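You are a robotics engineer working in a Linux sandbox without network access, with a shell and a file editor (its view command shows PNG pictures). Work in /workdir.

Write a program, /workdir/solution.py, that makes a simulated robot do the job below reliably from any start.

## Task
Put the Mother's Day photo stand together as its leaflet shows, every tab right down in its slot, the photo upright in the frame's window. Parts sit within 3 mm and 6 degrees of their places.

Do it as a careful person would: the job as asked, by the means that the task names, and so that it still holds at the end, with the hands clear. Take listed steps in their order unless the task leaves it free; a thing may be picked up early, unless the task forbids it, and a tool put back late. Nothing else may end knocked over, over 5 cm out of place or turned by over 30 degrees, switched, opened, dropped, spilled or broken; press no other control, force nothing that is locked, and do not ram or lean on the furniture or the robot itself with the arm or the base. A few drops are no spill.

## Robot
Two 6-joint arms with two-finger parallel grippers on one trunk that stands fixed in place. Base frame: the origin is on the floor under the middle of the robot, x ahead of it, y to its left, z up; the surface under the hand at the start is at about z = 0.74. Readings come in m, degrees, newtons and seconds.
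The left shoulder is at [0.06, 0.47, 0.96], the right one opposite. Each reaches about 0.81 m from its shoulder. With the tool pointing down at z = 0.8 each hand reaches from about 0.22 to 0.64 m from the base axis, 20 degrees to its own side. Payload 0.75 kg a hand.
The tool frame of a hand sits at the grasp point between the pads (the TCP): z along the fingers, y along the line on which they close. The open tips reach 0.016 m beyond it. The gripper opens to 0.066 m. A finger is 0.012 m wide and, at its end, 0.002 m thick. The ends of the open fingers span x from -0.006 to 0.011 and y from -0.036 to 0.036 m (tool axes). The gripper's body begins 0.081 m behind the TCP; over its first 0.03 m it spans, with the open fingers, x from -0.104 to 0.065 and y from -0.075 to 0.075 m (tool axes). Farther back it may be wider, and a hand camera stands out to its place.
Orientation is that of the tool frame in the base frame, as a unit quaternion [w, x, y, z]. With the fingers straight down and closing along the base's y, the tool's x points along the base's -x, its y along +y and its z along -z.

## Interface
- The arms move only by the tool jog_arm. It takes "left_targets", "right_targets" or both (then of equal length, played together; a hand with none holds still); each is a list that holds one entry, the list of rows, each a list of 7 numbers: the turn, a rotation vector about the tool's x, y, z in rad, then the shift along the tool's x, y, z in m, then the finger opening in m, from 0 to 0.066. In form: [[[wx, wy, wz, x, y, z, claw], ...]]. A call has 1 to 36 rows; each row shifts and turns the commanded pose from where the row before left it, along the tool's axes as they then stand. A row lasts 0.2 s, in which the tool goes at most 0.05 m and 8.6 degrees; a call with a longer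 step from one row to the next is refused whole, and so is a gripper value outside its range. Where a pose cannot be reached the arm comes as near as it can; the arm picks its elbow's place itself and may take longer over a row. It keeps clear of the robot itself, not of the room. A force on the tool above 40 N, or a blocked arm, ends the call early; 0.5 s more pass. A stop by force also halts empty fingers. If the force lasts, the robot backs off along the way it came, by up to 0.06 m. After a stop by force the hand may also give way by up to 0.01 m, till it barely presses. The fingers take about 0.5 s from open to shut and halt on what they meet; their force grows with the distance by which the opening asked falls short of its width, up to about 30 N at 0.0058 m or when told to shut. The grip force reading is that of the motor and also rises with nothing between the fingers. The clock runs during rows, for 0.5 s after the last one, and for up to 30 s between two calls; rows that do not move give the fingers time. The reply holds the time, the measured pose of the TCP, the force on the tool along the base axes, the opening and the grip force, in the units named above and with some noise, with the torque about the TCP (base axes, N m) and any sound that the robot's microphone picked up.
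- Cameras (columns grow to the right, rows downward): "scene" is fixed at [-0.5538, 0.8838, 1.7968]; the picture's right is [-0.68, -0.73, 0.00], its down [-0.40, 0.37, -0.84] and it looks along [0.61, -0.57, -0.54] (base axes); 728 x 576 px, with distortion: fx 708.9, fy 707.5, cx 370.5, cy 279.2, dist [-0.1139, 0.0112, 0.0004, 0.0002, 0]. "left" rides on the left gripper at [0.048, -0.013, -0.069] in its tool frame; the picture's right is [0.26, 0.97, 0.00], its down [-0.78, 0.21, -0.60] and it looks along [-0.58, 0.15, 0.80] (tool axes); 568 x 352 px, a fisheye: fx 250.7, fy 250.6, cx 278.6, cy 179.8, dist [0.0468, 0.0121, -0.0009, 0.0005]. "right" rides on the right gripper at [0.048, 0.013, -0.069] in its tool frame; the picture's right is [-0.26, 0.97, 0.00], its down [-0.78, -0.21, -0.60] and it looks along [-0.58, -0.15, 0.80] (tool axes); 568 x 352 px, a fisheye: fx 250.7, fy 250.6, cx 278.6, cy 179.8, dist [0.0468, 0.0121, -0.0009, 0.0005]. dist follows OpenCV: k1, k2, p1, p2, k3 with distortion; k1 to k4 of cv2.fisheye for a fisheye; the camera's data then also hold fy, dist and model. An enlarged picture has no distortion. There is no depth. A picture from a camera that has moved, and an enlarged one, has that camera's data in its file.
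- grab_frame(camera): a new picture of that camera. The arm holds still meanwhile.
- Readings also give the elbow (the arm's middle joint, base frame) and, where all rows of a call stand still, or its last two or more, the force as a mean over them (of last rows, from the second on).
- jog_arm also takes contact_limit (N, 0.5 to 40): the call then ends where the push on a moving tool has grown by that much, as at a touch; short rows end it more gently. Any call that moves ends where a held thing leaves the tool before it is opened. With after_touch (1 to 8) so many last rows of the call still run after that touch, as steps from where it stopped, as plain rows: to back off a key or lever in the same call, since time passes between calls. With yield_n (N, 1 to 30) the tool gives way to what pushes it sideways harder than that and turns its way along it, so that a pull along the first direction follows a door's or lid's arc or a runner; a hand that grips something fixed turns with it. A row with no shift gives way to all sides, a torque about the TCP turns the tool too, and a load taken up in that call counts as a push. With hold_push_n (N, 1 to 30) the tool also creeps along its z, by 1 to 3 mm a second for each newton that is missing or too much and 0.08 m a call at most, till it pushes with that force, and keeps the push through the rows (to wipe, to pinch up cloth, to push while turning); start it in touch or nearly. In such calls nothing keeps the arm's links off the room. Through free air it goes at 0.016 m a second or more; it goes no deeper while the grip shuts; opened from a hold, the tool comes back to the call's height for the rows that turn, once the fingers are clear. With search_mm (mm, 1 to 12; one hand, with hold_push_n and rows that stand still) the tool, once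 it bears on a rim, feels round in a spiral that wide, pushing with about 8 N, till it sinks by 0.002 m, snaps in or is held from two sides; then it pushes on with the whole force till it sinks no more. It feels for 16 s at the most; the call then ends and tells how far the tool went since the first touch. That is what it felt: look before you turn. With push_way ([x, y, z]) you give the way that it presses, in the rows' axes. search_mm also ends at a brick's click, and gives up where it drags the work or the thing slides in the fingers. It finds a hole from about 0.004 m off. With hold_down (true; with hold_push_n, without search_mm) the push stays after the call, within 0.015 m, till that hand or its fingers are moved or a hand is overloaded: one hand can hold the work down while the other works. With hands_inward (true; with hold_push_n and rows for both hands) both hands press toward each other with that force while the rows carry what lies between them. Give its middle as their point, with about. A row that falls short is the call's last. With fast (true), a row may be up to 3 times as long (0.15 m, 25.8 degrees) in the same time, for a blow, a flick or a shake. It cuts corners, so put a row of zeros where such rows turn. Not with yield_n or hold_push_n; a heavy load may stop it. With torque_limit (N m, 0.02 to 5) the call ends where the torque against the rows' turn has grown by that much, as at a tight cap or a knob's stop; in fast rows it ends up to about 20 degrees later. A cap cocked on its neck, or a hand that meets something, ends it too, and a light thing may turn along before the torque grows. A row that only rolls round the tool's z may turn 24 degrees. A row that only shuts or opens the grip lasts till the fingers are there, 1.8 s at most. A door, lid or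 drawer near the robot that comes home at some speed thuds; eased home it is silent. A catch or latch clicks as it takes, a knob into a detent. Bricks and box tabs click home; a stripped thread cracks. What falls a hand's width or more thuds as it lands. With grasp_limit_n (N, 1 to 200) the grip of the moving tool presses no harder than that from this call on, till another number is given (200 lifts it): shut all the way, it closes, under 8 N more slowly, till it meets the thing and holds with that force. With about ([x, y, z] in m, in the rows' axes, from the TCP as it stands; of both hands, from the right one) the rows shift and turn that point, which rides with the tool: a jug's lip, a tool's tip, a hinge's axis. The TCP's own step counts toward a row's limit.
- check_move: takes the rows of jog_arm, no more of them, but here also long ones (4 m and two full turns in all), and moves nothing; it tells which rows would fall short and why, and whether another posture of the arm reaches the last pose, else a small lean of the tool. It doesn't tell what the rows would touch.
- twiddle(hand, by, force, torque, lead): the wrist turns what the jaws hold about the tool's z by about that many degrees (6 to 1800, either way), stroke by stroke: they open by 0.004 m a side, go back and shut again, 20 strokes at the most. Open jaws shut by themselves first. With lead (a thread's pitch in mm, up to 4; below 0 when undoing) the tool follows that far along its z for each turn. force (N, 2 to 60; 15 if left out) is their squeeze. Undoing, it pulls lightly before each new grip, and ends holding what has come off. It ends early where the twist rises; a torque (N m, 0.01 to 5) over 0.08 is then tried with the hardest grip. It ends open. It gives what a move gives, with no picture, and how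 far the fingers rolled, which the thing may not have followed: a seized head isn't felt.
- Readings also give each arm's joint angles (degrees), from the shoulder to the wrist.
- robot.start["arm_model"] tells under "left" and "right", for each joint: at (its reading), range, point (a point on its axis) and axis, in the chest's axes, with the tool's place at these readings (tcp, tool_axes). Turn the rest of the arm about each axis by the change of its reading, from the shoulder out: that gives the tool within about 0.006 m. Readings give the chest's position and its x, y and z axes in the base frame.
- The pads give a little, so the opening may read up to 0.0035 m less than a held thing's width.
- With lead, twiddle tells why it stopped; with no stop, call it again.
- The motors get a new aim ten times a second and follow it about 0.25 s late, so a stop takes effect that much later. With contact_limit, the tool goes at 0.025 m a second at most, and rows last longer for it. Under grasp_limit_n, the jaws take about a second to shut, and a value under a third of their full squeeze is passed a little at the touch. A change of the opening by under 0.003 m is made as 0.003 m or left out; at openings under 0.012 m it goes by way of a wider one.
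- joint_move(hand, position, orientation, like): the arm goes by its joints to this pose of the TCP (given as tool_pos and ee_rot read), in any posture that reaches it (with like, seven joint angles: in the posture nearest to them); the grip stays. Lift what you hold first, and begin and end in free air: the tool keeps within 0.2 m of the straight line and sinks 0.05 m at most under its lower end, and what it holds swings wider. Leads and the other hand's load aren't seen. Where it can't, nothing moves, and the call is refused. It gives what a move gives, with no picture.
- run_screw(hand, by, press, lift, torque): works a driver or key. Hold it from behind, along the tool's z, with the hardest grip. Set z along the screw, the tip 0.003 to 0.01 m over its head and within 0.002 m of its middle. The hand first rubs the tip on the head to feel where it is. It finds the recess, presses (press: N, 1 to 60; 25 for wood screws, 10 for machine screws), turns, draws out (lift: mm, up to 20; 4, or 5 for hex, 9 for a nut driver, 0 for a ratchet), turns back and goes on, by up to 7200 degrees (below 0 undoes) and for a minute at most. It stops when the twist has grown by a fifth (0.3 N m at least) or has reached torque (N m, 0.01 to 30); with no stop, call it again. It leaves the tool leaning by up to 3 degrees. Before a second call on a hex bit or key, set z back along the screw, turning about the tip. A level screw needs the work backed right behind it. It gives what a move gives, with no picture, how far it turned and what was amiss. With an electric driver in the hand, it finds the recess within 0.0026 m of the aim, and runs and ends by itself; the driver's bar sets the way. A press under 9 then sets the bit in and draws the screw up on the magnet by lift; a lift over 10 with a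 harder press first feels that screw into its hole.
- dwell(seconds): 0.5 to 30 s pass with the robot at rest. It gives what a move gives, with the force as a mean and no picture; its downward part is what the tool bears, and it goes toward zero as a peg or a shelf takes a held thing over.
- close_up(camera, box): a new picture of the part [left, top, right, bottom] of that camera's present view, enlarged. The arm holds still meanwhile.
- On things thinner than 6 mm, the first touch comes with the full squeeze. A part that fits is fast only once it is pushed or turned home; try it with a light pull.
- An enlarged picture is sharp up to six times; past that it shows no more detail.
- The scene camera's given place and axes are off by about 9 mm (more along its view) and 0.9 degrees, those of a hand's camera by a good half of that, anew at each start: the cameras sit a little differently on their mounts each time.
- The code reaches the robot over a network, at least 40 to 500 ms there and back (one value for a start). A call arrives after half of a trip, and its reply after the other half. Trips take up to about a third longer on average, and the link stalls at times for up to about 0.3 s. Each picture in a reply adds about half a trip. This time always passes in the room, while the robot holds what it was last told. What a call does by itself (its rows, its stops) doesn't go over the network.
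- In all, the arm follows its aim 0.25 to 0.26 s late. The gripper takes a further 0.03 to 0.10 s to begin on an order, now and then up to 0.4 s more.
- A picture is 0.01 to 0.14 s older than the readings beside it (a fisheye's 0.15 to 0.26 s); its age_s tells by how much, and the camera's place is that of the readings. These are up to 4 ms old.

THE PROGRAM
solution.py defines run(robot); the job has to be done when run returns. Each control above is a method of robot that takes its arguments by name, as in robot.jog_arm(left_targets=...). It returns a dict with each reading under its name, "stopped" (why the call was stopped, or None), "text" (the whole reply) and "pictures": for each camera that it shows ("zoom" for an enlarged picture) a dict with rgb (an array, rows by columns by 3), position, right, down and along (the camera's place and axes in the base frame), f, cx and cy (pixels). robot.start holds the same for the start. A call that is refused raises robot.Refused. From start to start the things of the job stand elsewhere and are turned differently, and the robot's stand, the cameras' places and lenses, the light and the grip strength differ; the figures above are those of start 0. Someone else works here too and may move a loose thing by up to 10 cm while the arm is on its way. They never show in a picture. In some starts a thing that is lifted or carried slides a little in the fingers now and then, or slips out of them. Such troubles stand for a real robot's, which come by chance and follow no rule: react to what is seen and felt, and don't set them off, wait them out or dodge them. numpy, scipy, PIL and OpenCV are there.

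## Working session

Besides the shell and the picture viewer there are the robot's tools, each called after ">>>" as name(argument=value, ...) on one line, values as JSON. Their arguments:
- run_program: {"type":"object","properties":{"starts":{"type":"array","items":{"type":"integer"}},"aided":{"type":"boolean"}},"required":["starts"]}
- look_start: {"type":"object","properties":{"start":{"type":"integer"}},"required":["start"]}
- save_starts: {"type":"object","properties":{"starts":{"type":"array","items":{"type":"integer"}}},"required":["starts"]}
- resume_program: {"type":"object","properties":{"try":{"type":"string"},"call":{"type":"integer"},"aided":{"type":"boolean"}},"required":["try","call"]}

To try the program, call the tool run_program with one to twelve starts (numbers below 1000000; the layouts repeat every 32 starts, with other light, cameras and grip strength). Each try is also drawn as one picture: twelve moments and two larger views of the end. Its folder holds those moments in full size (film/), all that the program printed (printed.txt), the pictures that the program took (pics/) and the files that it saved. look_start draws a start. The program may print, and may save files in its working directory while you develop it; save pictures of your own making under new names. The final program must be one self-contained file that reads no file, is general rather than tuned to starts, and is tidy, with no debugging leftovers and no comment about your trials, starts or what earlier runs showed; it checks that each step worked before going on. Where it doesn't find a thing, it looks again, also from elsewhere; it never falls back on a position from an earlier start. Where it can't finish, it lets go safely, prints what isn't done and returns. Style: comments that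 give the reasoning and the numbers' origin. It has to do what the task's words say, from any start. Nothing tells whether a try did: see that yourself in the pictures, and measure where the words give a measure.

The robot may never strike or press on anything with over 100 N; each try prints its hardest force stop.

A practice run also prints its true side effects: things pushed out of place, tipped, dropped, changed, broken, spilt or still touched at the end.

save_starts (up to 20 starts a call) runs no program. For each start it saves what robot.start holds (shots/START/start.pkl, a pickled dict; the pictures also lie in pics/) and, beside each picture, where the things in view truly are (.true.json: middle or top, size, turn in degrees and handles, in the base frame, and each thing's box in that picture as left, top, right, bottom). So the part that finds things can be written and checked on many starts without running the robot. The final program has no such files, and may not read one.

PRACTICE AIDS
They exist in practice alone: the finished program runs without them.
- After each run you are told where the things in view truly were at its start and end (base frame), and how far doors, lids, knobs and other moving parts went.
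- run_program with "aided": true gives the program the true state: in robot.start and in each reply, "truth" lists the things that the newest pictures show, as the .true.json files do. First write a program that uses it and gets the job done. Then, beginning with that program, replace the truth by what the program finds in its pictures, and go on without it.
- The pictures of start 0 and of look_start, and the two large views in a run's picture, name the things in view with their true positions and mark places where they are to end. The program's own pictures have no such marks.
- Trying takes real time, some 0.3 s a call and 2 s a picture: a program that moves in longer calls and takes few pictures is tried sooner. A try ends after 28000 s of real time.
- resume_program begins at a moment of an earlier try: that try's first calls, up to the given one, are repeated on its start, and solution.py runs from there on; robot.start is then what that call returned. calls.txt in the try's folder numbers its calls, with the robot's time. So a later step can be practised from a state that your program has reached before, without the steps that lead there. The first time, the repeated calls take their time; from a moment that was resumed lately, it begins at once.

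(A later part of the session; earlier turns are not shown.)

```bash
cd /workdir; cat src/p7_job.py
```

```text
# ---------------------------------------------------------------- the job

class Carry:
    """Does one leg of a plan."""

    def __init__(self, bench, part, leg):
        self.bench, self.part, self.kind, self.leg = bench, part, part.kind, leg
        self.arm, self.watcher = leg.arm, bench.other(leg.arm)
        self.source, self.bloom = part.socket or Socket(MAT, part.pose), None
        self.head_for(leg.socket, leg.end)

    def head_for(self, socket, station):
        self.socket, self.station, self.turn = socket, station, station.turn @ inv(self.leg.start.turn)
        self.depth, self.watching = min(self.kind.carry, socket.depth), False

    def do(self):
        self.approach()
        try:
            self.grasp()
            self.arm.glide(shift(Z * self.kind.rise) @ self.arm.tool, step=0.004)
            self.check_hold()
            self.put()
        except Trouble:
            note('BACK OUT', __import__('sys').exc_info()[1])  #D
            for grip in self.kind.grips:  # so that the next plan differs
                grip.cost += 2 * (grip.tool[:3, 2] @ self.leg.grip.tool[:3, 2] > np.cos(10 * DEG))
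            self.back_out()
            raise

    def approach(self):
        bench, part, arm, start = self.bench, self.part, self.arm, self.leg.start
        bench.park(self.watcher)
        if clearance(arm.bodies(opening=WIDE_OPEN)[:4], bench.obstacles(arm)) < 5 * MM:
            bench.park(arm)
        for opening in WIDE_OPEN, start.opening:  # the fingers go by whole mm, and small changes are left out
            arm.drive.set_fingers(opening, 1)
        bench.go_to(arm, shift(start.away) @ part.pose @ start.turn @ self.leg.grip.tool)
        seen = bench.measure(part, [bench.look(arm)], spread(1.5, 0.3) if part.socket else level_spread(3, 2))
        # From here the fingers hide much of it, so the doubt is acted on only once.
        part.doubted, part.socket = seen is False and not part.doubted, None
        if part.doubted:
            raise Trouble(f'the {part.name} is not where it was')

    def descend(self):
        """Brings the open fingers round the part. Where there is little room, one may land on top of it instead."""
        start = self.leg.start
        goal = self.part.pose @ start.turn @ self.leg.grip.tool
        for _ in range(4):
            for share in 0.7, 0.4, 0:  # each stage teaches the drive its lags for the next
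                self.arm.glide(shift(start.away * share) @ goal, touching=not share)
            note('pick', step_of(inv(goal) @ self.arm.tool) / UNITS)  #D
            if norm((self.arm.tool - goal)[:3, 3]) < 3 * MM:
                return
        raise Trouble(f'the fingers do not get round the {self.part.name}')

    def grasp(self):
        part, arm, start, grip = self.part, self.arm, self.leg.start, self.leg.grip
        part.visited.append(self.source)
        self.descend()
        self.shut()
        # The pads centre and square the part; only its turn and shift along them stay.
        tip = start.turn @ grip.tool @ shift(FINGERTIP)
        off = step_of(inv(arm.tool @ shift(FINGERTIP)) @ part.pose @ tip) * (0, 1, 0, 1, 0, 1)
        arm.held, arm.hold = part, shift(FINGERTIP) @ motion(off) @ inv(tip)

    def shut(self):
        drive, grip = self.arm.drive, self.leg.grip
        if grip.light:
            drive.pinch(grip.shut)
        else:
            drive.set_fingers(grip.shut)
            self.check_hold()
        note('shut', drive.width / MM, grip.width / MM, drive.squeeze, drive.reply['stopped'] or '')  #D

    def holding(self):
        """Empty fingers either meet, or get to the opening asked and press on nothing. A light grip is lost in the
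        motor's friction, though, so then the hand's own camera has to tell."""
        drive, grip = self.arm.drive, self.leg.grip
        if grip.light:
            self.bloom = Bloom(self.arm, self.bench.look(self.arm))
            return self.bloom.shows()
        return drive.squeeze > 1.2 and max(grip.width - 6 * MM, 0.5 * MM) < drive.width < grip.width + 2.5 * MM

    def check_hold(self):
        if not self.holding():
            raise Trouble(f'the {self.part.name} is not between the fingers')

    def aim(self, sunk, aside=0.0, lean=0.0):
        """The tool's pose that has the part so deep in the socket."""
        return shift(-X * aside) @ self.socket.pose(sunk) @ pose(rot(X * lean)) @ self.turn @ inv(self.arm.hold)

    def miss(self):
        """The part's turn and shift from where it is about to go in."""
        if self.arm.held:
            self.part.put(self.arm.tool @ self.arm.hold)
        return step_of(inv(self.socket.pose()) @ self.part.pose @ inv(self.turn))

    def sunk(self):
        return -self.miss()[5]

    def astray(self):
        return norm(self.miss()[3:5])

    def views(self):
        """The watcher's views of the part's lower end and of the socket, from two sides."""
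        bench, part, arm, mouth, views = self.bench, self.part, self.arm, self.socket.pose(), []
        self.miss()
        end = part.shape.dots[part.shape.dots[:, 2] < 0.012]
        end = end[::len(end) // 20 + 1]
        shown = np.r_[apply(part.pose, part.shape.corners.clip(None, (1, 1, 0.075))),
                      mouth[:3, 3] + np.r_[np.eye(3), -np.eye(3)] * 0.025]
        for _ in range(2):
            if views or not self.watching:
                last = self.aim(self.depth)
                ahead = [body for tool in (shift(self.station.away) @ last, last) for body in arm.bodies(arm.reach(tool))]
                bench.watch(self.watcher, [apply(part.pose, end), apply(mouth, end * (1, 1, 0))], ahead, views)
                self.watching = True
            views.append(bench.look(self.watcher, shown))
        note('views', *[((view.pose - mouth)[:3, 3] / MM).round() for view in views])  #D
        return views

    def sight(self):
        """Measures the part against what it goes into, and tells whether both were seen."""
        bench, part, arm, host = self.bench, self.part, self.arm, self.socket.host
        views, landmarks = self.views(), BOARD if host is MAT else [host]
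        if host is not MAT:
            bench.measure(bench.base, views, level_spread(1.5, 3))
        if host not in (MAT, bench.base):
            bench.measure(host, views, spread(1, 0.4))
        # A low view shows little of the board and may be some mm off, so each is made true right at the socket.
        seen = all([bench.find_camera(view, landmarks, spread(0.03, 2)) for view in views])
        close = [View(view.pictures[1:], view.pose, view.robot_parts) for view in views]
        for view in close:
            bench.find_camera(view, landmarks, spread(0.03, 0.3))
        if arm.held:
            sway = 1.5 if self.kind.round else 0.5  # flat faces square a part in the pads
            doubt = spread(np.array([sway, 3, sway]), np.array([2, 0.7, 2]))
            roll = arm.hold[:3, 0] * 5 * DEG * (self.kind is LETTER_O)  # but a ring rolls between them
            doubt[:3, :3] += np.outer(roll, roll)
            found = any(bench.measure(part, close, doubt * wider, arm.tool @ shift(FINGERTIP)) for wider in (1, 8))
            arm.hold = inv(arm.tool) @ part.pose
        else:
            found = bench.measure(part, close, IN_SOCKET)
        note('seen', seen, found, self.miss() / UNITS)  #D
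        return seen and found

    def lower(self, aim, step=0.0015):
        """Goes down onto whatever is there, and tells whether the part has kept its place in the fingers. A rose
        slides up between them rather than hold the hand back."""
        arm, earlier = self.arm, self.bloom
        arm.glide(aim, step=step, touching=True)
        if not earlier:
            return True
        self.bloom = Bloom(arm, self.bench.look(arm))
        risen = self.bloom.risen_since(earlier)
        arm.hold = arm.hold @ shift(Z * risen)
        return risen < 1.2 * MM

    def sink(self, depth, stride=0.0035):
        """Lowers the part stride by stride, as long as it follows. The soft joints then press with no more than
        1 to 2 N for each mm of the stride."""
        while (sunk := self.sunk()) < depth:
            # Pushing a tab sideways would only drag the base, but a stem is led toward the middle of its hole.
            aside = self.miss()[3:5] * (not self.leg.grip.light)
            aim = shift(self.socket.pose()[:3, :3] @ [*aside, -min(sunk + stride, depth + 0.004)]) @ self.aim(0)
            if not self.lower(aim, max(stride / 12, 0.0015)):
                return False
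            note('  sink', self.miss() / UNITS, self.arm.drive.force)  #D
            if self.sunk() < sunk + MM and self.kind is PLANTER:
                # Its foot is a step narrower; rubbed round, it drops off that step.
                rounds = [shift([*way, 0]) @ aim for radius in (1, 2) for way in circle(radius * MM, 7)]
                self.arm.drive.follow(self.arm.reach(np.array(rounds + [aim])), None)
                note('  rub', self.miss() / UNITS, self.arm.drive.force)  #D
            if self.sunk() < sunk + MM:
                return False
        return True

    def peck(self):
        """Tries the socket once. The hand lands some 0.6 mm off, anew each time, and a slot has 0.2 mm of play, so
        this takes a few goes."""
        # A wide tab goes in by one corner first, which then turns the rest into line.
        arm, lean = self.arm, 1.2 * DEG * (self.kind in (FRAME, PHOTO, CREST))
        arm.glide(self.aim(-0.004, lean=lean), step=0.002)
        near = self.miss()  #D
        kept = self.lower(self.aim(0.003, lean=lean))
        note('near', near[3:] / MM, 'peck', self.miss() / UNITS, arm.drive.force)  #D
        light = self.leg.grip.light
        inside = kept and self.sunk() > 0.5 * MM and self.astray() < 3 * MM and self.sink(0.004)
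        if inside and (light or self.astray() > 2 * MM):
            # It may have swung aside in the fingers instead. A stem that stands on the rim is 1.3 mm off or more.
            inside = self.sight() and self.sunk() > 1.2 * MM and not (
                light and norm(apply(self.part.pose, Z * self.sunk()) - self.socket.pose()[:3, 3]) > 1.3 * MM)
            note('check', inside, (apply(self.part.pose, Z * self.sunk()) - self.socket.pose()[:3, 3]) / MM)  #D
        if not inside:
            self.swivel_back()
            arm.glide(shift(Z * (0.004 + max(self.sunk(), 0))) @ arm.tool, self.aim(-0.010), step=0.004)
        return inside

    def swivel_back(self):
        """Each miss may turn the part by some degrees between the pads, and the hand has to lean to make up for it.
        So while the tab bears on the rim, the hand turns back to the grip that was planned."""
        arm, planned = self.arm, self.socket.pose() @ self.station.turn @ self.leg.grip.tool
        swivel = rotvec(inv(arm.tool) @ planned)[1]
        if abs(swivel) > 4 * DEG and not self.kind.round:
            back = shift(FINGERTIP) @ pose(rot(Y * swivel)) @ shift(-FINGERTIP)
            arm.glide(shift(-Z * 2 * MM) @ arm.tool @ back, step=0.0015, touching=True)
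            arm.hold = inv(arm.tool) @ self.part.pose
            note('SWIVEL', swivel / DEG, arm.drive.force)  #D

    def has_room(self):
        """Whether palm and arm keep off everything, with the part as it now sits in the fingers."""
        bodies = self.arm.bodies(self.arm.reach(self.aim(self.depth)))[4:]
        note('room', clearance(bodies, self.bench.things()) / MM, rotvec(inv(self.aim(0)) @ self.socket.pose() @ self.station.turn @ self.leg.grip.tool) / DEG)  #D
        return clearance(bodies, self.bench.things(), 0) > MM - PALM.margin

    def put(self):
        part, arm = self.part, self.arm
        self.bench.go_to(arm, self.aim(-0.025, 2 * self.kind.aside))
        arm.glide(self.aim(-0.012, self.kind.aside / 2), step=0.004)
        part.visited.append(self.socket)
        if self.depth:
            self.insert()
        else:
            arm.glide(self.aim(-0.004), step=0.002)
            arm.glide(self.aim(0), step=0.002, touching=True)
        self.release()
        part.put(self.socket.seat @ self.turn)
        part.settle()  # for now, so that it goes along if the base is seen to have slid
        seen = False
        try:
            seen = self.depth and self.sight()
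            part.settle()
        finally:
            part.socket = part.socket if seen else None

    def insert(self):
        for _ in range(30):
            self.check_hold()
            if not any(self.sight() and self.has_room() for _ in range(3)):
                raise Trouble(f'the {self.part.name} is not seen as it should sit over its place')
            slid = apply(self.leg.grip.tool, FINGERTIP)[2] - apply(inv(self.arm.hold), FINGERTIP)[2]
            if self.leg.grip.light and slid > 0.008:  # one more miss might lose it
                raise Trouble(f'the {self.part.name} has slid too far in the fingers')
            if self.peck():
                self.sink(self.depth - MM, 0.1)
                note('IN', self.part.name, _ + 1)  #D
                return
        raise Trouble(f'the {self.part.name} does not go in')

    def release(self):
        arm = self.arm
        arm.drive.relax()
        arm.drive.set_fingers(self.station.opening)
        arm.held = None
        arm.glide(shift(self.station.away) @ arm.tool, step=0.004)

    def back_out(self):
        """After trouble: puts the part back if it is still in the fingers, and gets the open hand clear."""
        arm = self.arm
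        if not (arm.held and self.holding()):
            self.miss()
            self.station = self.leg.start
            return self.release()
        try:
            if self.astray() < 0.03 and self.sunk() > -0.02:
                arm.glide(shift(Z * (0.025 + self.sunk())) @ arm.tool, step=0.004)
            self.bench.park(self.watcher)
            self.head_for(self.source, self.leg.start)
            self.put()
        finally:
            if arm.held:
                self.set_down()

    def set_down(self):
        """The last resort: lowers the part till it all but touches whatever is under it, and lets go."""
        arm, obstacles = self.arm, self.bench.obstacles(self.arm)
        postures = arm.true.joints(line(arm.tool, shift(-Z * 0.4) @ arm.tool, step=0.003))
        path = itertools.takewhile(lambda joints: leeway(joints) > 0 and clearance(arm.loaded(joints), obstacles) > 0,
                                   postures)
        with contextlib.suppress(Trouble):
            arm.drive.follow([arm.joints, *path], None)
        self.miss()
        self.release()


class Slide(Carry):
    """A leg on which the part stays on the table."""

    def ends(self):
        return [at @ station.turn @ self.leg.grip.tool
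                for at, station in ((self.part.pose, self.leg.start), (self.socket.seat, self.leg.end))]

    def do(self):
        self.leg.start.opening = self.leg.end.opening = self.leg.grip.width + 5 * MM
        self.approach()
        try:
            self.descend()
            if self.kind not in BY_THE_STEM:
                self.shut()
            self.arm.glide(self.ends()[1], step=0.003, touching=True)
            self.bench.move(self.part, self.socket.seat @ inv(self.part.pose))
        finally:
            self.release()


class Job(Bench):
    """Chooses the moves and puts them in order."""

    def plan(self, part):
        obstacles = self.things(part)
        return Plan(part, stops_for(part, self.parts, obstacles), self.arms, obstacles)

    def plan_ahead(self, part, wait=False):
        """A plan for a part whose turn is still to come. Either it is set aside now, or it is left to `wait` till
        the parts before it stand, which may then be some mm off."""
        turn, twins = self.parts.index(part), kit()
        for index, (twin, real) in enumerate(zip(twins, self.parts)):
            twin.put(twin.home.seat if 0 < index < turn else real.pose)
            twin.known = index != turn and (real.known or index < turn)
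        later = BOARD + self.room + [twin for twin in twins if twin.known]
        off = [Body(twin.name, twin.shape, spot(6, y, 0) @ twin.pose) for twin in twins[1:turn] for y in (-6, 6)]
        first = later + off if wait else self.things(part)
        return Plan(twins[turn], stops_for(part, twins, first + later), self.arms, first, later, direct=wait)

    def slide(self, part, kind, goal, obstacles):
        """A way to slide the part to a pose with the grips of this kind, or None."""
        for leg in Plan(Part(part.name, kind, Socket(MAT, goal), Socket(MAT, part.pose)), [], self.arms, obstacles).legs:
            move = Slide(self, part, leg)
            path = leg.arm.true.joints(line(*move.ends(), step=0.004))
            if leeway(path).min() > 0 and np.abs(np.diff(path, axis=0)).max(initial=0) < 20 * DEG and all(
                    clearance(leg.arm.bodies(joints, leg.grip.width + 5 * MM), obstacles, MM) > 0 for joints in path):
                return move
        return None

    def nudge(self, part, planner):
        """A way to slide and turn a rose that can't be gripped as it lies, or None. Small moves are tried first."""
        start, kind, best = part.pose, BY_THE_STEM.get(part.kind), (np.inf, None)
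        bloom = apply(start, part.kind.heart)
        # A finger may graze the mat's edge; that only leads it toward the stem.
        obstacles = [TRIMMED_MAT if body is MAT else body for body in self.things(part)]
        if not (kind and self.slide(part, kind, start, obstacles)):
            return None

        def room(at):
            return clearance([Body(part.name, part.shape, shift(Z * 2 * MM) @ at)], self.things(part), 0)

        def falls(by):  # off the mat's edge, if the slide ends a cm off
            underfoot = bloom * (1, 1, 0)
            return buried(underfoot + by + np.c_[circle(0.012, 8), np.zeros(8)]).min() < buried(underfoot)

        for size in np.linspace(0.3, 1, 240):
            step = self.random.uniform(-size, size, 6) * (0, 0, 80 * DEG, 0.06, 0.06, 0)
            step[3:] *= np.sign(step[3:] @ rot(step[:3] / 2) @ start[:3, 2])  # open fingers can't pull on the stem
            way = [shift(bloom) @ motion(step * share) @ shift(-bloom) @ start for share in np.linspace(0, 1, 9)]
            if best[0] > 2 + 6 * size and not falls(step[3:]) and min(map(room, way)) > room(start) - MM:
                part.put(way[-1])
                cost = planner(part).cost
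                part.put(start)
                if cost < best[0] and (move := self.slide(part, kind, way[-1], obstacles)):
                    best = cost, move
                    note('NUDGE', part.name, cost, step / UNITS, move.arm.side, move.ends()[0][2, :3])  #D
        return best[1]

    def next_move(self, part, planner):
        plan = planner(part)
        note('PLAN', part.name, plan.cost, [(leg.arm.side, leg.grip.width, leg.grip.tool[:3, 2]) for leg in plan.legs])  #D
        if plan.legs:
            return Carry(self, part, plan.legs[0])
        return self.draw_base(part) if part.socket else self.nudge(part, planner)

    def cornered(self, part):
        """Whether a loose part had better be moved into the open now, before the stand is in the way."""
        if not part.known or part.socket or part.tries > 5 or part.home in part.visited:
            return False
        waiting = self.plan_ahead(part, wait=True).cost
        return waiting > 3 and self.plan_ahead(part).cost + 0.5 <= waiting

    def choose(self, part, twin):
        """Of two like parts that lie loose, the one that is easier to get at goes first."""
        cost, poses = self.plan(part).cost, (part.pose, twin.pose)
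        for order in poses[::-1], poses:
            part.put(order[0])
            twin.put(order[1])
            if order is poses or self.plan(part).cost < cost - 2:
                return

    def draw_base(self, part):
        """A way to slide the base, by the rim of the planter's pocket, so that a part's place comes within reach, or
        None. It ends 3 cm from where it was found."""
        base, start, rated = self.base, self.base.pose, []
        standing = [body for body in self.things(base) if body.high[2] > (MAT_TOP + 1) * MM]
        beside = [body for body in standing if body not in self.load_of(base)]
        for place in circle(0.03, 16):
            by = shift([*(place - start[:2, 3]), 0])
            if place[0] < 0 and norm(by[:2, 3]) > 0.01:
                self.move(base, by)
                later = sum(min(self.plan_ahead(each, wait=True).cost, 15) for each in self.unfinished() if each.socket)
                rated.append((self.plan(part).cost + later - clearance([base], beside, 0.01) / (2 * MM), base.pose))
                self.move(base, inv(by))
        obstacles = standing + [Body('floor', base.shape, shift(-Z * POCKET * MM) @ start)]
        goals = [goal for cost, goal in sorted(rated, key=lambda pair: pair[0]) if cost < np.inf]
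        return next(filter(None, (self.slide(base, BASE_RIM, goal, obstacles) for goal in goals)), None)

    def unfinished(self):
        return [part for part in self.parts[1:] if part.socket is not part.home]

    def advance(self):
        """Makes one move, with the first part that isn't home unless a later one has to be set aside."""
        first, *later = self.unfinished()
        for twin in later:
            if twin.kind is first.kind and all(part.known and not part.visited for part in (first, twin)):
                self.choose(first, twin)
        part = next(filter(self.cornered, later), first)
        part.tries += 1
        note('ADVANCE', part.name, 'ASIDE' * (part is not first))  #D
        if not part.socket:
            self.locate(part)
        if part.socket is not part.home:
            move = self.next_move(part, self.plan if part is first else self.plan_ahead)
            if move:
                move.do()
                if move.part is self.base:
                    self.inspect()
            elif part is first:
                raise Trouble(f'no grip was found that brings the {part.name} to its place')
            else:
                part.tries += 2  # it may be easier to get at once the racks are empty

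    def assemble(self):
        self.find_room()
        for least in CLEAR, FAINT:
            if missing := [part for part in self.parts if not part.known]:
                self.find(missing, self.survey(), least)
        failures = 0
        for _ in range(60):  # about three times the moves that it takes
            checkpoint(self)  #D
            try:
                if failures:
                    self.inspect()
                self.advance()
                if not self.unfinished():
                    self.inspect()
                failures = 0
            except Trouble:
                note('TROUBLE', __import__('sys').exc_info()[1])  #D
                failures += 1
                if failures == 8:
                    raise
            if not self.unfinished():
                return
        raise Trouble('the parts do not stay in their places')


def run(robot):
    job = Job(robot)
    try:
        job.assemble()
    except (Trouble, robot.Refused) as trouble:
        print(f'Stopped, because {trouble}.')
    for arm in job.arms:
        try:
            job.park(arm)
        except (Trouble, robot.Refused) as trouble:
            print(f'Not drawn back, because {trouble}.')
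    left = [part.name for part in job.unfinished()]
    print(f"Not in place: {', '.join(left)}." if left else 'The photo stand is put together.')
```

```bash
cd /workdir; cat src/p6_bench.py
```

```text
# ---------------------------------------------------------------- looking

PARKED = np.array([0, -25, 115, 0, 70, 0]) * DEG  # drawn in and high up, beside the mat

UNSEEN = [Body('loose parts', ROOM[0].shape, shift(Z * 0.09))]  # a rose on end is that high

IN_SOCKET = spread(1.5, np.array([0.4, 0.4, 2]))  # the doubt about a part that stands in a socket

CLEAR, FAINT = 0.1, 0.005  # merits of a sighting; a faint one is worth a closer look if there is no other

# Places (x, y) that each hand looks at in turn. The first ones have many edges round them.
SURVEY = {'left': [(0, 60), (-40, 200), (-60, 0), (70, 130), (-140, 120), (70, 20), (-130, 300), (-20, -60)],
          'right': [(0, -100), (-50, -230), (-60, -20), (70, -130), (-140, -150), (40, -360), (-130, -370), (-20, 50)]}


class Bloom:
    """The rose in a hand's fingers, as that hand's own camera shows it. Points are in the tool's frame."""

    def __init__(self, arm, view):
        self.arm, self.picture = arm, view.pictures[0]

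    def colours(self, points):
        return self.picture.sample(self.picture.project(apply(inv(self.arm.true.lens), points)))

    def shows(self):
        """It may be in deep shade, so only the hue counts. Wood is reddish too, but has less blue in it."""
        patch = apply(self.arm.hold, self.arm.held.kind.heart) + lattice(range(-5, 6), range(-5, 6), 0, [0])[:, :3, 3]
        light, red, blue = (tone(self.colours(patch[None])[0], floor=2) - self.picture.tint).T
        petals, calyx, hollow = (red > 0.3) & (blue > -0.25), (red < -0.3) & (blue < -0.3), light < np.log(12)
        note('holding', np.mean(petals | calyx | hollow), self.arm.drive.width / MM)  #D
        return np.mean(petals | calyx | hollow) > 0.4

    def risen_since(self, earlier):
        """The shift along the stem that best lays the bloom's colours on those of an earlier look. Where little
        tells the shifts apart, a small one is likelier."""
        rose, rises = Body('rose', self.arm.held.shape, self.arm.hold), np.arange(-2, 9, 0.25) * MM
        dots = apply(rose.pose, rose.shape.dots[rose.shape.dots[:, 2] > rose.shape.high[2] - 0.02])
        fingers = hand_bodies(np.eye(4), self.arm.drive.width)[:4]
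        dots = dots[in_sight(self.arm.true.lens[:3, 3], dots, fingers + [rose])]
        change = np.log((self.colours(dots + rises[:, None, None] * rose.pose[:3, 2]) + 10)
                        / (earlier.colours(dots[None]) + 10))
        change -= np.median(change, (1, 2), keepdims=True)  # the exposure's part in it
        cost = np.abs(change).mean((1, 2)) + 0.005 * np.abs(rises) / MM
        note('  risen', rises[cost.argmin()] / MM, cost[8], cost.min())  #D
        return rises[cost.argmin()]


class Bench:
    """What is known of the table, the parts and the arms, and the ways of looking at them."""

    def __init__(self, robot):
        self.robot, self.parts, self.random = robot, kit(), np.random.default_rng(0)
        self.base = self.parts[0]
        self.place_robot(np.eye(4))

    def place_robot(self, board):
        self.arms = [Arm(self.robot, side, board) for side in ('left', 'right')]
        self.room = ROOM + [Body('deck', DECK, inv(board))]

    def other(self, arm):
        return self.arms[arm is self.arms[0]]

    def things(self, *without):
        """All that stands still."""
        held = [arm.held for arm in self.arms]
        return BOARD + self.room + [part for part in self.parts if part.known and part not in (*held, *without)]

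    def obstacles(self, arm, *without):
        other = self.other(arm)
        return self.things(*without) + other.loaded(other.joints)

    def go(self, arm, postures, more=()):
        """Takes the first of the postures that has room and a free way to it. `more` is space to keep out of, or to
        get out of."""
        obstacles = self.obstacles(arm)
        roomy = (joints for joints in postures
                 if clearance(arm.loaded(joints), obstacles + list(more), 0.1) > arm.caution(joints))
        obstacles += [body for body in more if clearance(arm.loaded(arm.joints), [body]) > 0.01]
        for joints in itertools.islice(roomy, 8):
            stops = route(arm, joints, obstacles)
            if stops:
                return arm.travel(stops)
        raise Trouble(f'the {arm.side} arm has no free way')

    def go_to(self, arm, tool):
        stops = route(arm, arm.reach(tool), self.obstacles(arm))
        if not stops:
            raise Trouble(f'the {arm.side} arm has no free way')
        arm.travel(stops)

    def park(self, arm):
        if sweep(arm.joints, PARKED) > 0.05:
            self.go(arm, [PARKED])

    def find_room(self):
        """Finds the board and the leaflet, to a few cm, with the scene camera."""
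        data = self.robot.start['pictures']['scene']
        for _ in range(3):
            view = View([Picture(data)], camera_pose(data), self.arms[0].bodies() + self.arms[1].bodies() + self.room[-1:])
            seen = find_board(view, self.parts)
            if seen:
                board = view.pose @ inv(seen.pose)  # any tilt in this is the camera's
                self.place_robot(pose(rot(rotvec(board) * Z), apply(board, Z * MAT_TOP * MM) * (1, 1, 0)))
                self.room += find_leaflet([seen], self.things())
                return
            data = self.robot.grab_frame(camera='scene')['pictures']['scene']
        raise Trouble('the board was not found')

    def look(self, arm, points=None):
        """A view from a hand's camera, with a close-up of the points if there are any. The camera finds its own
        pose from the board's edges, and the arm's calibration learns from that."""
        wide = Picture(self.robot.grab_frame(camera=arm.side)['pictures'][arm.side])
        view = View([wide], arm.true.camera(arm.joints), self.robot_parts(arm))
        view.balance(self.things())
        doubt = 2 * arm.true.doubt(arm.joints)
        if len(arm.true.sights) < 4:  # the base slides when parts are put in, so it is a landmark only at first
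            view = lock_on(view, self.things(), doubt)
            for doubt in spread(2, 10), spread(0.7, 4):
                fit = self.find_camera(view, BOARD + [self.base], doubt)
        else:
            fit = self.find_camera(view, BOARD, doubt)
        if fit:
            arm.true.learn(arm.joints, view.pose, fit.info)
        view.robot_parts = self.robot_parts(arm)
        if points is not None:
            view.pictures += self.close_up(arm, view, points).pictures
        return view

    def close_up(self, arm, view, points):
        """A new, enlarged view of the points, from where the arm has taken a wide one."""
        wide, pictures = view.pictures[0], []
        box = wide.box_round(apply(inv(view.pose), points))
        if box:
            pictures = [Picture(self.robot.close_up(camera=arm.side, box=box)['pictures']['zoom'])]
            pictures[0].tint = wide.tint
        return View(pictures, view.pose, self.robot_parts(arm))

    def robot_parts(self, arm):
        """What the arm's camera may see of the robot."""
        return arm.bodies()[:4] + self.other(arm).bodies()

    def scenery(self):
        return self.things() + [arm.held for arm in self.arms if arm.held]

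    def find_camera(self, view, landmarks, doubt):
        """Corrects the view's pose. Right fits find some 90 % of the edges, wrong ones under 50 %."""
        fit = Fit([view], landmarks, self.scenery(), view.pose, doubt)
        if fit.share < 0.55:
            return None
        view.pose = inv(fit.moved) @ view.pose
        return fit

    def survey(self):
        """Looks the table over with both hands, in the postures about which their calibration knows least."""
        views = [self.look(arm) for arm in self.arms]
        for arm in self.arms:
            self.park(self.other(arm))
            for x, y in SURVEY[arm.side]:
                places = viewpoints(arm, spot(x, y, MAT_TOP)[:3, 3], (0.2, 0.36), (45, 90), self.random, 60)
                postures = [self.random.choice(postures) for _, postures in places]
                self.go(arm, sorted(postures, key=lambda joints: -np.linalg.det(arm.true.doubt(joints))), UNSEEN)
                views.append(self.look(arm))
        return views

    def find(self, parts, views, least=CLEAR, heights=(0,)):
        """Seeks the parts in these views, all over the table and at these heights above it. The likeliest sighting
        is given out first, so that no part is taken for another."""
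        bodies = self.things()
        evidence = [Evidence(view, view.pictures[0], bodies) for view in views]
        xs, ys = range(-250, 300, 8), range(-620, 600, 8)
        places = lattice(xs, ys, 0, [0])
        above = Z * 8  # so high that the rays are as good as plumb
        rays = unit(places[:, :3, 3] + Z * MAT_TOP * MM - above)
        places[:, :3, 3] = above + rays * cast(BOARD + ROOM[:1] + [self.base], above, rays)[0][:, None]
        places = places.reshape(len(xs), len(ys), 4, 4)
        found = [(*sighting, kind) for kind in dict.fromkeys(part.kind for part in parts) for height in heights
                 for sighting in sightings(kind, evidence, bodies, shift(Z * height) @ places)]
        for merit, at, kind in sorted(found, key=lambda sighting: -sighting[0]):
            missing = [part for part in parts if part.kind is kind and not part.known]
            if missing and merit > least and all(norm(part.middle - apply(at, kind.middle)) > 0.014
                                                for part in self.parts if part.known):
                missing[0].put(at)
                missing[0].known = True

    def load_of(self, part):
        """The parts that sit in a part, those that sit in these, and so on."""
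        guests = [guest for guest in self.parts if guest.socket and guest.socket.host is part]
        return sum(map(self.load_of, guests), guests)

    def move(self, part, by):
        """Notes that a part has moved, and its load with it."""
        for each in part, *self.load_of(part):
            each.put(motion(step_of(by @ each.pose)))  # rounding errors must not build up

    def measure(self, part, views, doubt, frame=None):
        """Fits the part's pose to the views, from a guess with this doubt in this frame (else the board's axes at
        the part's origin). Tells whether the part was seen there, or gives None if it would be hidden."""
        held, frame = frame is not None, shift(part.pose[:3, 3]) if frame is None else frame
        if part.kind.round:  # its spin doesn't show
            axis = part.pose[:3, 2] @ frame[:3, :3]
            across = np.eye(3) - 0.99 * np.outer(axis, axis)
            doubt = doubt.copy()
            doubt[:3, :3] = across @ doubt[:3, :3] @ across
        fit = Fit(views, [part], self.scenery(), frame, doubt, spacing=5)
        seen = bool(fit.share > (0.45 if part.kind.round else 0.55)) if fit.count > 12 else None
        # One picture alone tells too little of the distance for a part that is about to go in.
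        seen = seen and not (held and any(len(edges.hit) >= 12 and edges.hit.mean() < 0.2 for edges in fit.edges))
        if seen:
            self.move(part, fit.moved)
        return seen

    def find_base(self, views, doubt):
        """Tells whether the base shows, and notes where it has slid to. A low view shows little of the board and may
        be some mm off, so each is then made true at the base."""
        seen = self.measure(self.base, views, doubt)
        for view in views if seen else ():
            self.find_camera(view, [self.base], spread(0.03, 2))
        return seen

    def watch(self, arm, sets, more, unlike=(), heights=(8, 60)):
        """Brings the arm's camera to where it sees most of each of these sets of points. One picture tells distance
        to a few mm only, so a further one should look across the lines of sight of the views that it is `unlike`."""
        target, bodies, rated = np.vstack(sets).mean(0), self.scenery() + self.other(arm).bodies(), []
        for place, postures in viewpoints(arm, target, (0.13, 0.36), heights, self.random, 200):
            merit = 3 * np.mean([np.sqrt(in_sight(place, points, bodies).mean()) for points in sets])
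            merit -= 2 * norm(place - target)
            merit += 3 * min([0.75] + [norm(np.cross(unit(view.pose[:3, 3] - target), unit(place - target)))
                                       for view in unlike])
            rated += [(merit - 0.4 * sweep(joints, arm.joints), joints) for joints in postures]
        self.go(arm, [joints for _, joints in sorted(rated, key=lambda pair: -pair[0])], more)

    def look_round(self, points, count=3):
        """Views of some points from several sides, by the nearer hand."""
        arm, views = min(self.arms, key=lambda arm: norm(arm.true.shoulder[:3, 3] - points.mean(0))), []
        self.park(self.other(arm))
        for _ in range(count):
            self.watch(arm, [points[::len(points) // 40 + 1]], UNSEEN, views, (15, 85))
            views.append(self.look(arm, np.r_[points, points.mean(0) + np.r_[np.eye(3), -np.eye(3)] * 0.045]))
        return views

    def fills_window(self, photo):
        """Down in its pocket the photo shows no edge. Its grass then fills the foot of the window, and has far less
        blue in it than the frame's back or the photo's white border."""
        points = apply(photo.pose, np.array([(-1.3, y, 14) for y in range(-4, 22, 2)]) * MM)
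        view, = self.look_round(points, 1)
        picture = view.pictures[-1]
        tones = tone(picture.sample(picture.project(apply(inv(view.pose), points))[None]))[0] - picture.tint
        note('window', np.median(tones, 0))  #D
        return np.median(tones[:, 2]) < -0.2

    def stands_in(self, part, socket, views):
        """Fits the part to the views at whatever depth in a socket suits them best, and tells whether it is there."""
        others = [body for body in self.scenery() if body is not part]
        guesses = [socket.pose(sunk) for sunk in np.arange(socket.depth, 0, -0.006)]
        best = max((Fit(views, [Body(part.name, part.shape, at)], others, at, IN_SOCKET, spacing=5) for at in guesses),
                   key=lambda fit: fit.found - fit.count / 2)
        part.put(best.moved @ best.frame)
        return bool(self.measure(part, views, IN_SOCKET))

    def seek(self, part, at):
        """Looks for a part about a pose: in a socket there, or else lying loose."""
        part.put(at)
        part.known = True  # the hands keep off the place meanwhile
        part.settle()
        if part.kind is PHOTO and part.socket is part.home and self.fills_window(part):
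            return
        views = self.look_round(apply(at, part.shape.dots))
        self.find_base(views, level_spread(1.5, 3))
        # Roses creep, so loose neighbours are sought anew as well.
        near = [other for other in self.parts[1:] if other is not part and other.known and not other.socket
                and norm(other.middle - part.middle) < 0.09]
        if not any(self.stands_in(part, socket, views) for socket in dict.fromkeys(part.visited)
                   if socket.depth and norm(socket.seat[:2, 3] - at[:2, 3]) < 0.03):
            for each in part, *near:
                each.known, each.socket = False, None
            toppled = part.home in part.visited  # then it may lean on the stand
            self.find([part, *near], views, heights=(0, 0.02, 0.04, 0.06, 0.08) if toppled else (0,))
            for other in near:
                other.known = True

    def locate(self, part):
        """Makes sure of where a part is: it looks where the part should be, then where it has been, then everywhere."""
        places = []
        for at in [part.pose] * part.known + [socket.seat for socket in part.visited[:-3:-1]]:
            if all(norm(at[:3, 3] - place) > 0.04 for place in places):
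                places.append(at[:3, 3])
                self.seek(part, at)
                if part.known:
                    return part.settle()
        self.find([part], self.survey(), FAINT)
        raise Trouble(f"the {part.name} is {'elsewhere' if part.known else 'nowhere to be seen'}")

    def inspect(self):
        """Looks the stand over: where the base is, and whether each part still sits in its place."""
        base, standing = self.base, [part for part in self.parts[1:] if part.socket is part.home]
        views = self.look_round(np.vstack([apply(part.pose, part.shape.corners) for part in (base, *standing)]))
        if not self.find_base(views, level_spread(5, 8)):
            evidence = [Evidence(view, view.pictures[0], BOARD + self.room) for view in views]
            poses = base.pose @ lattice(range(-110, 111, 10), range(-110, 111, 10), 0, range(-30, 31, 10))
            best = poses[sum(seen.score(base.shape, poses) for seen in evidence).argmax()]
            self.move(base, best @ inv(base.pose))
            if not self.find_base(views, level_spread(5, 8)):
                raise Trouble('the base is not to be seen')
        for part in standing:
            # It was measured closely when it went in. Views of the whole stand only tell that it is still there.
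            fit = Fit(views, [part], self.scenery(), part.pose, IN_SOCKET, spacing=5)
            if part.kind is not PHOTO and (fit.found < 0.35 * (fit.count - 20) or norm(fit.step[3:]) > 4 * MM):
                part.socket = None
        note('INSPECT', [part.name for part in standing if not part.socket])  #D
```

```bash
cd /workdir; grep -n "^# ------" src/p*.py; cat src/p2_kit.py
```

```text
src/p0_head.py:21:# ---------------------------------------------------------------- poses
src/p1_shapes.py:2:# ---------------------------------------------------------------- shapes
src/p2_kit.py:3:# ---------------------------------------------------------------- the kit
src/p3_vision.py:2:# ---------------------------------------------------------------- vision
src/p4_arm.py:3:# ---------------------------------------------------------------- arms
src/p5_plan.py:3:# ---------------------------------------------------------------- planning
src/p6_bench.py:3:# ---------------------------------------------------------------- looking
src/p7_job.py:3:# ---------------------------------------------------------------- the job


# ---------------------------------------------------------------- the kit
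# All sizes are the kit's own, in mm, measured in close-ups. The board's frame has its origin on the floor
# under the middle of the slotted base, x toward the leaflet and z up.

TABLE_TOP, MAT_TOP, RACK_TOP = 740, 749, 763
TAB, POCKET = 13, 6.5  # the depth of the slots, and of the pocket for the planter

# Middle and size, along x and y.
SLOTS = {
    'strut': (34, 55, 22.45, 7.2), 'frame': (8, 55, 10.95, 60.45), 'dress': (22, -60, 7.15, 26.45),
    'left': (-35, 93, 6.45, 16.45), 'middle': (-35, 56, 6.45, 16.45), 'right': (-35, 19, 6.45, 16.45),
    'planter': (-31, -87, 24.45, 54.45)}
RACKS = [(-5, -265, 30, 200), (70, -335, 60, 34), (85, -235, 34, 80), (85, 265, 34, 150), (0, 265, 30, 110),
         (-85, 265, 30, 120)]


def slab(x, y, depth, width, zs, colour=None):
    return block(span(x, depth), span(y, width), zs, colour)


def spot(x, y, z):
    return shift(np.array([x, y, z]) * MM)


BOARD = [Body(name, shape, np.eye(4)) for name, shape in [
    ('mat', Shape(slab(-40, 0, 340, 760, (MAT_TOP - 0.02, MAT_TOP), 'mat'),
                  slab(-40, 0, 340, 760, (TABLE_TOP, MAT_TOP - 0.02), 'card'), pitch=5)),
    ('rack', Shape(slab(-90, -265, 26, 160, (MAT_TOP, 767), 'wood'), pitch=2.5)),
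    *[('rack', Shape(slab(*plan, (MAT_TOP, RACK_TOP), 'wood'), pitch=2.5)) for plan in RACKS]]]
MAT = BOARD[0]
TRIMMED_MAT = Body('mat', Shape(slab(-40, 0, 335, 755, (TABLE_TOP, MAT_TOP), 'mat'), pitch=500), np.eye(4))
ROOM = [Body('table', Shape(block((-250, 590), (-640, 610), (710, TABLE_TOP), 'table'), pitch=500), np.eye(4)),
        Body('wall', Shape(block((-900, 590), (-740, -640), (0, 2000), 'unknown'), pitch=500, margin=10),
             np.eye(4))]

# An A3 sheet that leans on its stand; the origin is the middle of its lower edge.
LEAFLET = Shape(Solid([(x, y, z) for y in (-210, 210) for x, z in ((0, 0), (135, 265), (137, 265), (2, 0))], 'paper'),
                Solid([(x, y, z) for y in (-205, 205) for x, z in ((3, 0), (137, 260), (193, 0))], 'unknown'),
                pitch=8, margin=6)


def tab(thickness, width, height, colour):
    """A tab with its end at z = 0. Its corners are cut off by 1.5 mm, but nothing leads it in across its thickness."""
    return plate(thickness, mirrored([(width / 2 - 1.5, 0), (width / 2, 1.5), (width / 2, height)]), colour)


def cutout(thickness, colour, *outlines, shoulder=TAB):
    """Flat convex pieces, with z counted from the shoulder above the tab."""
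    return [plate(thickness, [(y, z + shoulder) for y, z in outline], colour) for outline in outlines]


def both_sides(outline):
    return [[(side * y, z) for y, z in outline] for side in (1, -1)]


class Grip:
    """The tool's pose in a part's frame, the part's width there, the opening to ask for, and how much worse than
    the best grip it is. A `light` one asks for no less than that width."""

    def __init__(self, tool, width, shut, cost):
        self.tool, self.width, self.shut, self.cost, self.light = tool, width, shut, cost, shut >= width


def grips(point, line, width, past, cost=0.0, shut=0.0):
    """The grips that close on a point along a line, the tips `past` mm beyond it, from all sides round that line."""
    found = []
    for angle, side in itertools.product(np.arange(-180, 180, 7.5), (1, -1)):
        along = rot(line * angle * DEG) @ unit(line * line[2] - Z)
        turn = np.c_[np.cross(side * line, along), side * line, along]
        tool = pose(turn, (np.array(point) + along * past) * MM) @ shift(-FINGERTIP)
        found.append(Grip(tool, width * MM, shut * MM, cost + (angle / 100) ** 2))
    return found


class Kind:
    """A kind of part. Its frame has z up, as it stands at last, and the origin at the end that goes in first.

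    carry: how far in the hand has to lead it, if less than all the way; turns: how many turns about z leave it
    the same; aside: how far before its place it is brought down; rests: how it lies on a table, if not on
    either face, as a turn in degrees and the origin's height."""

    def __init__(self, solids, holds=(), carry=TAB, turns=1, aside=0, rests=()):
        self.shape, self.carry, self.aside = Shape(*solids), carry * MM, aside * MM
        self.rise = self.carry + 0.025  # how far it goes straight up or down at its places
        self.turns = np.array([pose(rot(Z * 2 * np.pi * i / turns)) for i in range(turns)])
        self.round = turns > 2
        flat = Y if self.shape.high[0] < self.shape.high[1] else X
        rests = rests or [(flat * angle, self.shape.high[:2].min() / MM) for angle in (90, -90)]
        self.rests = [pose(rot(turn * DEG), Z * height * MM) for turn, height in rests]
        self.middle = (self.shape.low + self.shape.high) / 2
        paint = max(self.shape.solids, key=lambda solid: solid.volume).paint
        self.heart = self.shape.skin[0][self.shape.skin[2] == paint].mean(0)  # the middle of its main colour
        self.grips = sum(holds, [])[::min(turns, 2)]  # half a turn of the part does for half a turn of the hand


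def rose(stem, colour, rest):
    """It is taken by the bloom, since on the thin stem the fingers would come with their full squeeze. The petals
    stand out to 20.3 mm and give by 2 mm a newton, so an opening of 19 mm holds some 30 times its weight."""
    holds = [grips((0, 0, stem + 11), Y, 18, past, cost, 19) for past, cost in ((4, 0), (2, 2))]
    kind = Kind([lathe([(1.1, 0), (2, 2), (2, stem)], 'green'),
                 lathe([(2, stem), (9.1, stem + 4.3)], 'green'),
                 lathe([(8.2, stem + 4.3), (9.4, stem + 16), (3.5, stem + 18)], colour)],
                holds, carry=14, turns=24, rests=[rest])
    # The petals' rim is too wavy to go by, and the crease at the stem's top too faint.
    heights = kind.shape.marks[:, 0, 2] / MM - stem
    kind.shape.marks = kind.shape.marks[(heights < 15.5) & (np.abs(heights) > 0.01)]
    return kind


FINGERTIP = np.array([2.5, 0, 16]) * MM  # the middle of the fingers' ends, in the tool's frame

BASE = Kind(
    [slab(0, 0, 110, 250, (19.98, 20), 'mint'), slab(0, 0, 110, 250, (0, 19.98), 'flutes'),
     *[slab(*plan, (20 - (POCKET if name == 'planter' else TAB), 20)) for name, plan in SLOTS.items()]])
BASE_RIM = Kind(  # the strip in front of the planter's pocket
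    [slab(-49.1, -87, 11.8, 54, (20 - POCKET, 20), 'mint')], [grips((-49.1, -87, 18), X, 11.8, 1)], carry=0)
STRUT = Kind(
    [Solid([(x, y, z) for y in span(0, 6.7) for x, z in outline], 'card') for outline in (
        mirrored([(9.5, 0), (11, 1.5), (11, TAB)]), [(-20, TAB), (18, TAB), (18, 19), (-12, 98), (-20, 98)])],
    [grips((-5, 0, 48), Y, 6.7, 5), grips((-12, 0, 75), Y, 6.7, 5, 0.4), grips((-15, 0, 89), Y, 6.7, 4, 0.7)])
FRAME = Kind(
    [tab(10.5, 60, TAB, 'teal'), slab(0, 0, 10.5, 113, (TAB, TAB + 150), 'teal'),
     slab(-2.75, 0, 9, 68.5, (TAB + 23, TAB + 127)), slab(0, 0, 3.5, 80.7, (TAB + 14, TAB + 150))],
    [grips((0, y, TAB + 138), X, 10.5, 6, abs(y) / 30) for y in (0, -25, 25)], aside=10)
PHOTO = Kind(
    [tab(2.4, 80, 122, 'paper'), slab(-1.2, 0, 0.04, 73.2, (5, 117), 'unknown')],
    [grips((0, y, 108), X, 2.4, 6, abs(y) / 30) for y in (0, -25, 25)], carry=92)
CREST = Kind(
    [tab(3.05, 80, 11, 'card'), slab(0, 0, 10.5, 90, (11, 18), 'teal'),
     *cutout(6, 'red', *both_sides([(0, 7), (4.5, 7), *(circle(12, 24) + (11, 30))]), shoulder=11)],
    [grips((0, 0, 35), X, 6, 6), *[grips((0, y, 42), X, 6, 5, 0.6) for y in (15, -15)]], carry=11)
DRESS = Kind(
    [tab(6.7, 26, TAB, 'navy'), lathe([(3, TAB + 158), (3, TAB + 166), (1.8, TAB + 168)], 'wood', 12),
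     *cutout(6.7, 'navy', *map(mirrored, (
         [(23, 0), (23, 5), (6.5, 12)], [(6.5, 12), (6.5, 44)],
         [(33.4, 44), (33.3, 57), (31.3, 72), (27, 85), (20.5, 97.5), (12.7, 109)],
         [(12.7, 109), (13.2, 116)], [(13.2, 116), (16.7, 129), (17.7, 136)],
         [(17.7, 136), (22.2, 143), (15, 147.5), (7.3, 150)], [(7.3, 150), (7.3, 158)]))),
     *[slab(-4.8, 0, 3, width, span(TAB + z, 3.6), 'unknown') for width, z in ((60, 49), (24, 109))]],  # pearls
    [grips((0, 0, TAB + 75), X, 6.7, 6), grips((0, 0, TAB + 130), X, 6.7, 6, 0.6)])
HAT = Kind(
    [lathe([(21.5, 0), (21.5, 1.1), (11, 2.2)], 'straw', 32), lathe([(11, 2.2), (11, 6.2)], 'pink'),
     lathe([(10.6, 6.2), (10.2, 13), (7.8, 15.8)], 'straw')],
    [grips((0, 0, 11), Y, 21, 3.5, shut=16)], carry=10, turns=24, rests=[(0 * Y, 0)])  # about 13 N
LETTER_M = Kind(
    [tab(6, 16, TAB, 'gold'),
     *cutout(6, 'gold', mirrored([(16, 0), (16, 4)]), *both_sides([(9, 4), (16, 4), (16, 32), (9, 32)]),
             *both_sides([(0, 8.5), (9, 21), (9, 32), (8, 32), (0, 19.5)]))],
    [grips((0, 0, TAB + 20), Y, 32, 5), grips((0, 0, TAB + 27), Y, 32, 4, 0.3), grips((0, 0, TAB + 16), X, 6, 4, 0.2)])
LETTER_O = Kind(  # its rim has 24 flats; gripped across their corners, it would roll
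    [tab(6, 16, TAB, 'gold'), *cutout(6, 'gold', mirrored([(16, 0), (16, 4)]), circle(15.25, 32) + (0, 17)),
     *cutout(7, None, circle(1, 24) * (7.5, 8.5) + (0, 17))],
    [*[grips((0, 0, TAB + 17), rot(X * lean * DEG) @ Y, 30.5, 5) for lean in (-22.5, -7.5, 7.5, 22.5)],
     grips((0, 0, TAB + 29), X, 6, 5, 0.2)])
PLANTER = Kind(
    [slab(0, 0, 22.9, 52.9, (0, 1.5), 'box'), slab(0, 0, 24, 54, (1.5, 18), 'box'),
     slab(0, 0, 24, 54, (18, 23), 'pink'), slab(0, 0, 24, 54, (23, 27.98), 'box'),
     slab(0, 0, 24, 54, (27.98, 28), 'soil'), *[lathe([(2.3, 8), (2.3, 28)], None, 12, 0, y) for y in (-17, 0, 17)]],
    [grips((0, 0, 21), X, 24, 5, shut=19), grips((0, 0, 20), Y, 54, 5, 0.3, shut=49.5)],  # about 20 N
    carry=POCKET, turns=2, rests=[(0 * Y, 0), (90 * Y, 12)])
SHORT_ROSE, TALL_ROSE = rose(34, 'pink', (86 * Y, 6.5)), rose(56, 'red', (83 * Y, 1.5))
# The roses again, with places for fingers that stay open on both sides of the stem.
BY_THE_STEM = {kind: Kind(kind.shape.solids, [grips((0, 0, z), Y, 4, 2.5) for z in places], carry=0, turns=24)
               for kind, places in ((SHORT_ROSE, (24, 10)), (TALL_ROSE, (46, 30)))}


class Socket:
    """A place for a part: its pose in the host's frame when it is about to go in, and how far down it then goes."""

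    def __init__(self, host, at, depth=0):
        self.host, self.at, self.depth = host, at, depth * MM

    def pose(self, sunk=0.0):
        return self.host.pose @ shift(-Z * min(sunk, self.depth)) @ self.at

    @property
    def seat(self):
        return self.pose(self.depth)


class Part(Body):
    """A part of the kit. `home` is the socket that it belongs in, `visited` are all that it may be in, and `socket`
    is the one that it has been seen in. Unless it is `known`, its pose means nothing."""

    def __init__(self, name, kind, home, start=None):
        super().__init__(name, kind.shape, start.seat if start else np.eye(4))
        self.kind, self.home, self.socket, self.known = kind, home, start, bool(start)
        self.visited, self.doubted, self.tries = [start] if start else [], False, 0

    @property
    def middle(self):
        return apply(self.pose, self.kind.middle)

    def settle(self):
        """Notes which socket the part is in, by the task's own measure less a little for that of the cameras."""
        offs = [(socket, inv(socket.seat) @ self.pose) for socket in self.visited if socket.depth]
        self.socket = next((socket for socket, off in offs
                            if norm(off[:3, 3]) < 2.5 * MM and off[2, 2] > np.cos(5.5 * DEG)), None)


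def slot(base, name, yaw=0):
    return Socket(base, spot(*SLOTS[name][:2], 20) @ pose(rot(Z * yaw * DEG)), POCKET if name == 'planter' else TAB)


def rack(x, y, depth=TAB):
    return Socket(MAT, spot(x, y, RACK_TOP), depth)


def kit():
    """The parts in the leaflet's order. Those that come in a rack stand there as they will in the stand."""
    base = Part('base', BASE, None, Socket(MAT, spot(0, 0, MAT_TOP)))
    frame = Part('frame', FRAME, slot(base, 'frame'), rack(85, 265))
    dress = Part('dress form', DRESS, slot(base, 'dress'), rack(85, -235))
    planter = Part('planter', PLANTER, slot(base, 'planter'))
    return [base,
            Part('strut', STRUT, slot(base, 'strut'), rack(70, -335)),
            frame,
            Part('photo', PHOTO, Socket(frame, spot(0, 0, TAB + 150), 136), rack(0, 265, 14)),
            Part('heart crest', CREST, Socket(frame, spot(0, 0, TAB + 150), 11), rack(-85, 265, 11)),
            dress,
            Part('hat', HAT, Socket(dress, spot(0, 0, TAB + 168), 10)),
            # The O goes first: there is no room for fingers round it between the two Ms.
            Part('letter O', LETTER_O, slot(base, 'middle'), rack(-5, -330)),
            Part('left letter M', LETTER_M, slot(base, 'left'), rack(-5, -265)),
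            Part('right letter M', LETTER_M, slot(base, 'right'), rack(-5, -200)),
            planter,
            Part('first short rose', SHORT_ROSE, Socket(planter, spot(0, 17, 28), 20)),
            Part('second short rose', SHORT_ROSE, Socket(planter, spot(0, -17, 28), 20)),
            Part('tall rose', TALL_ROSE, Socket(planter, spot(0, 0, 28), 20))]
```

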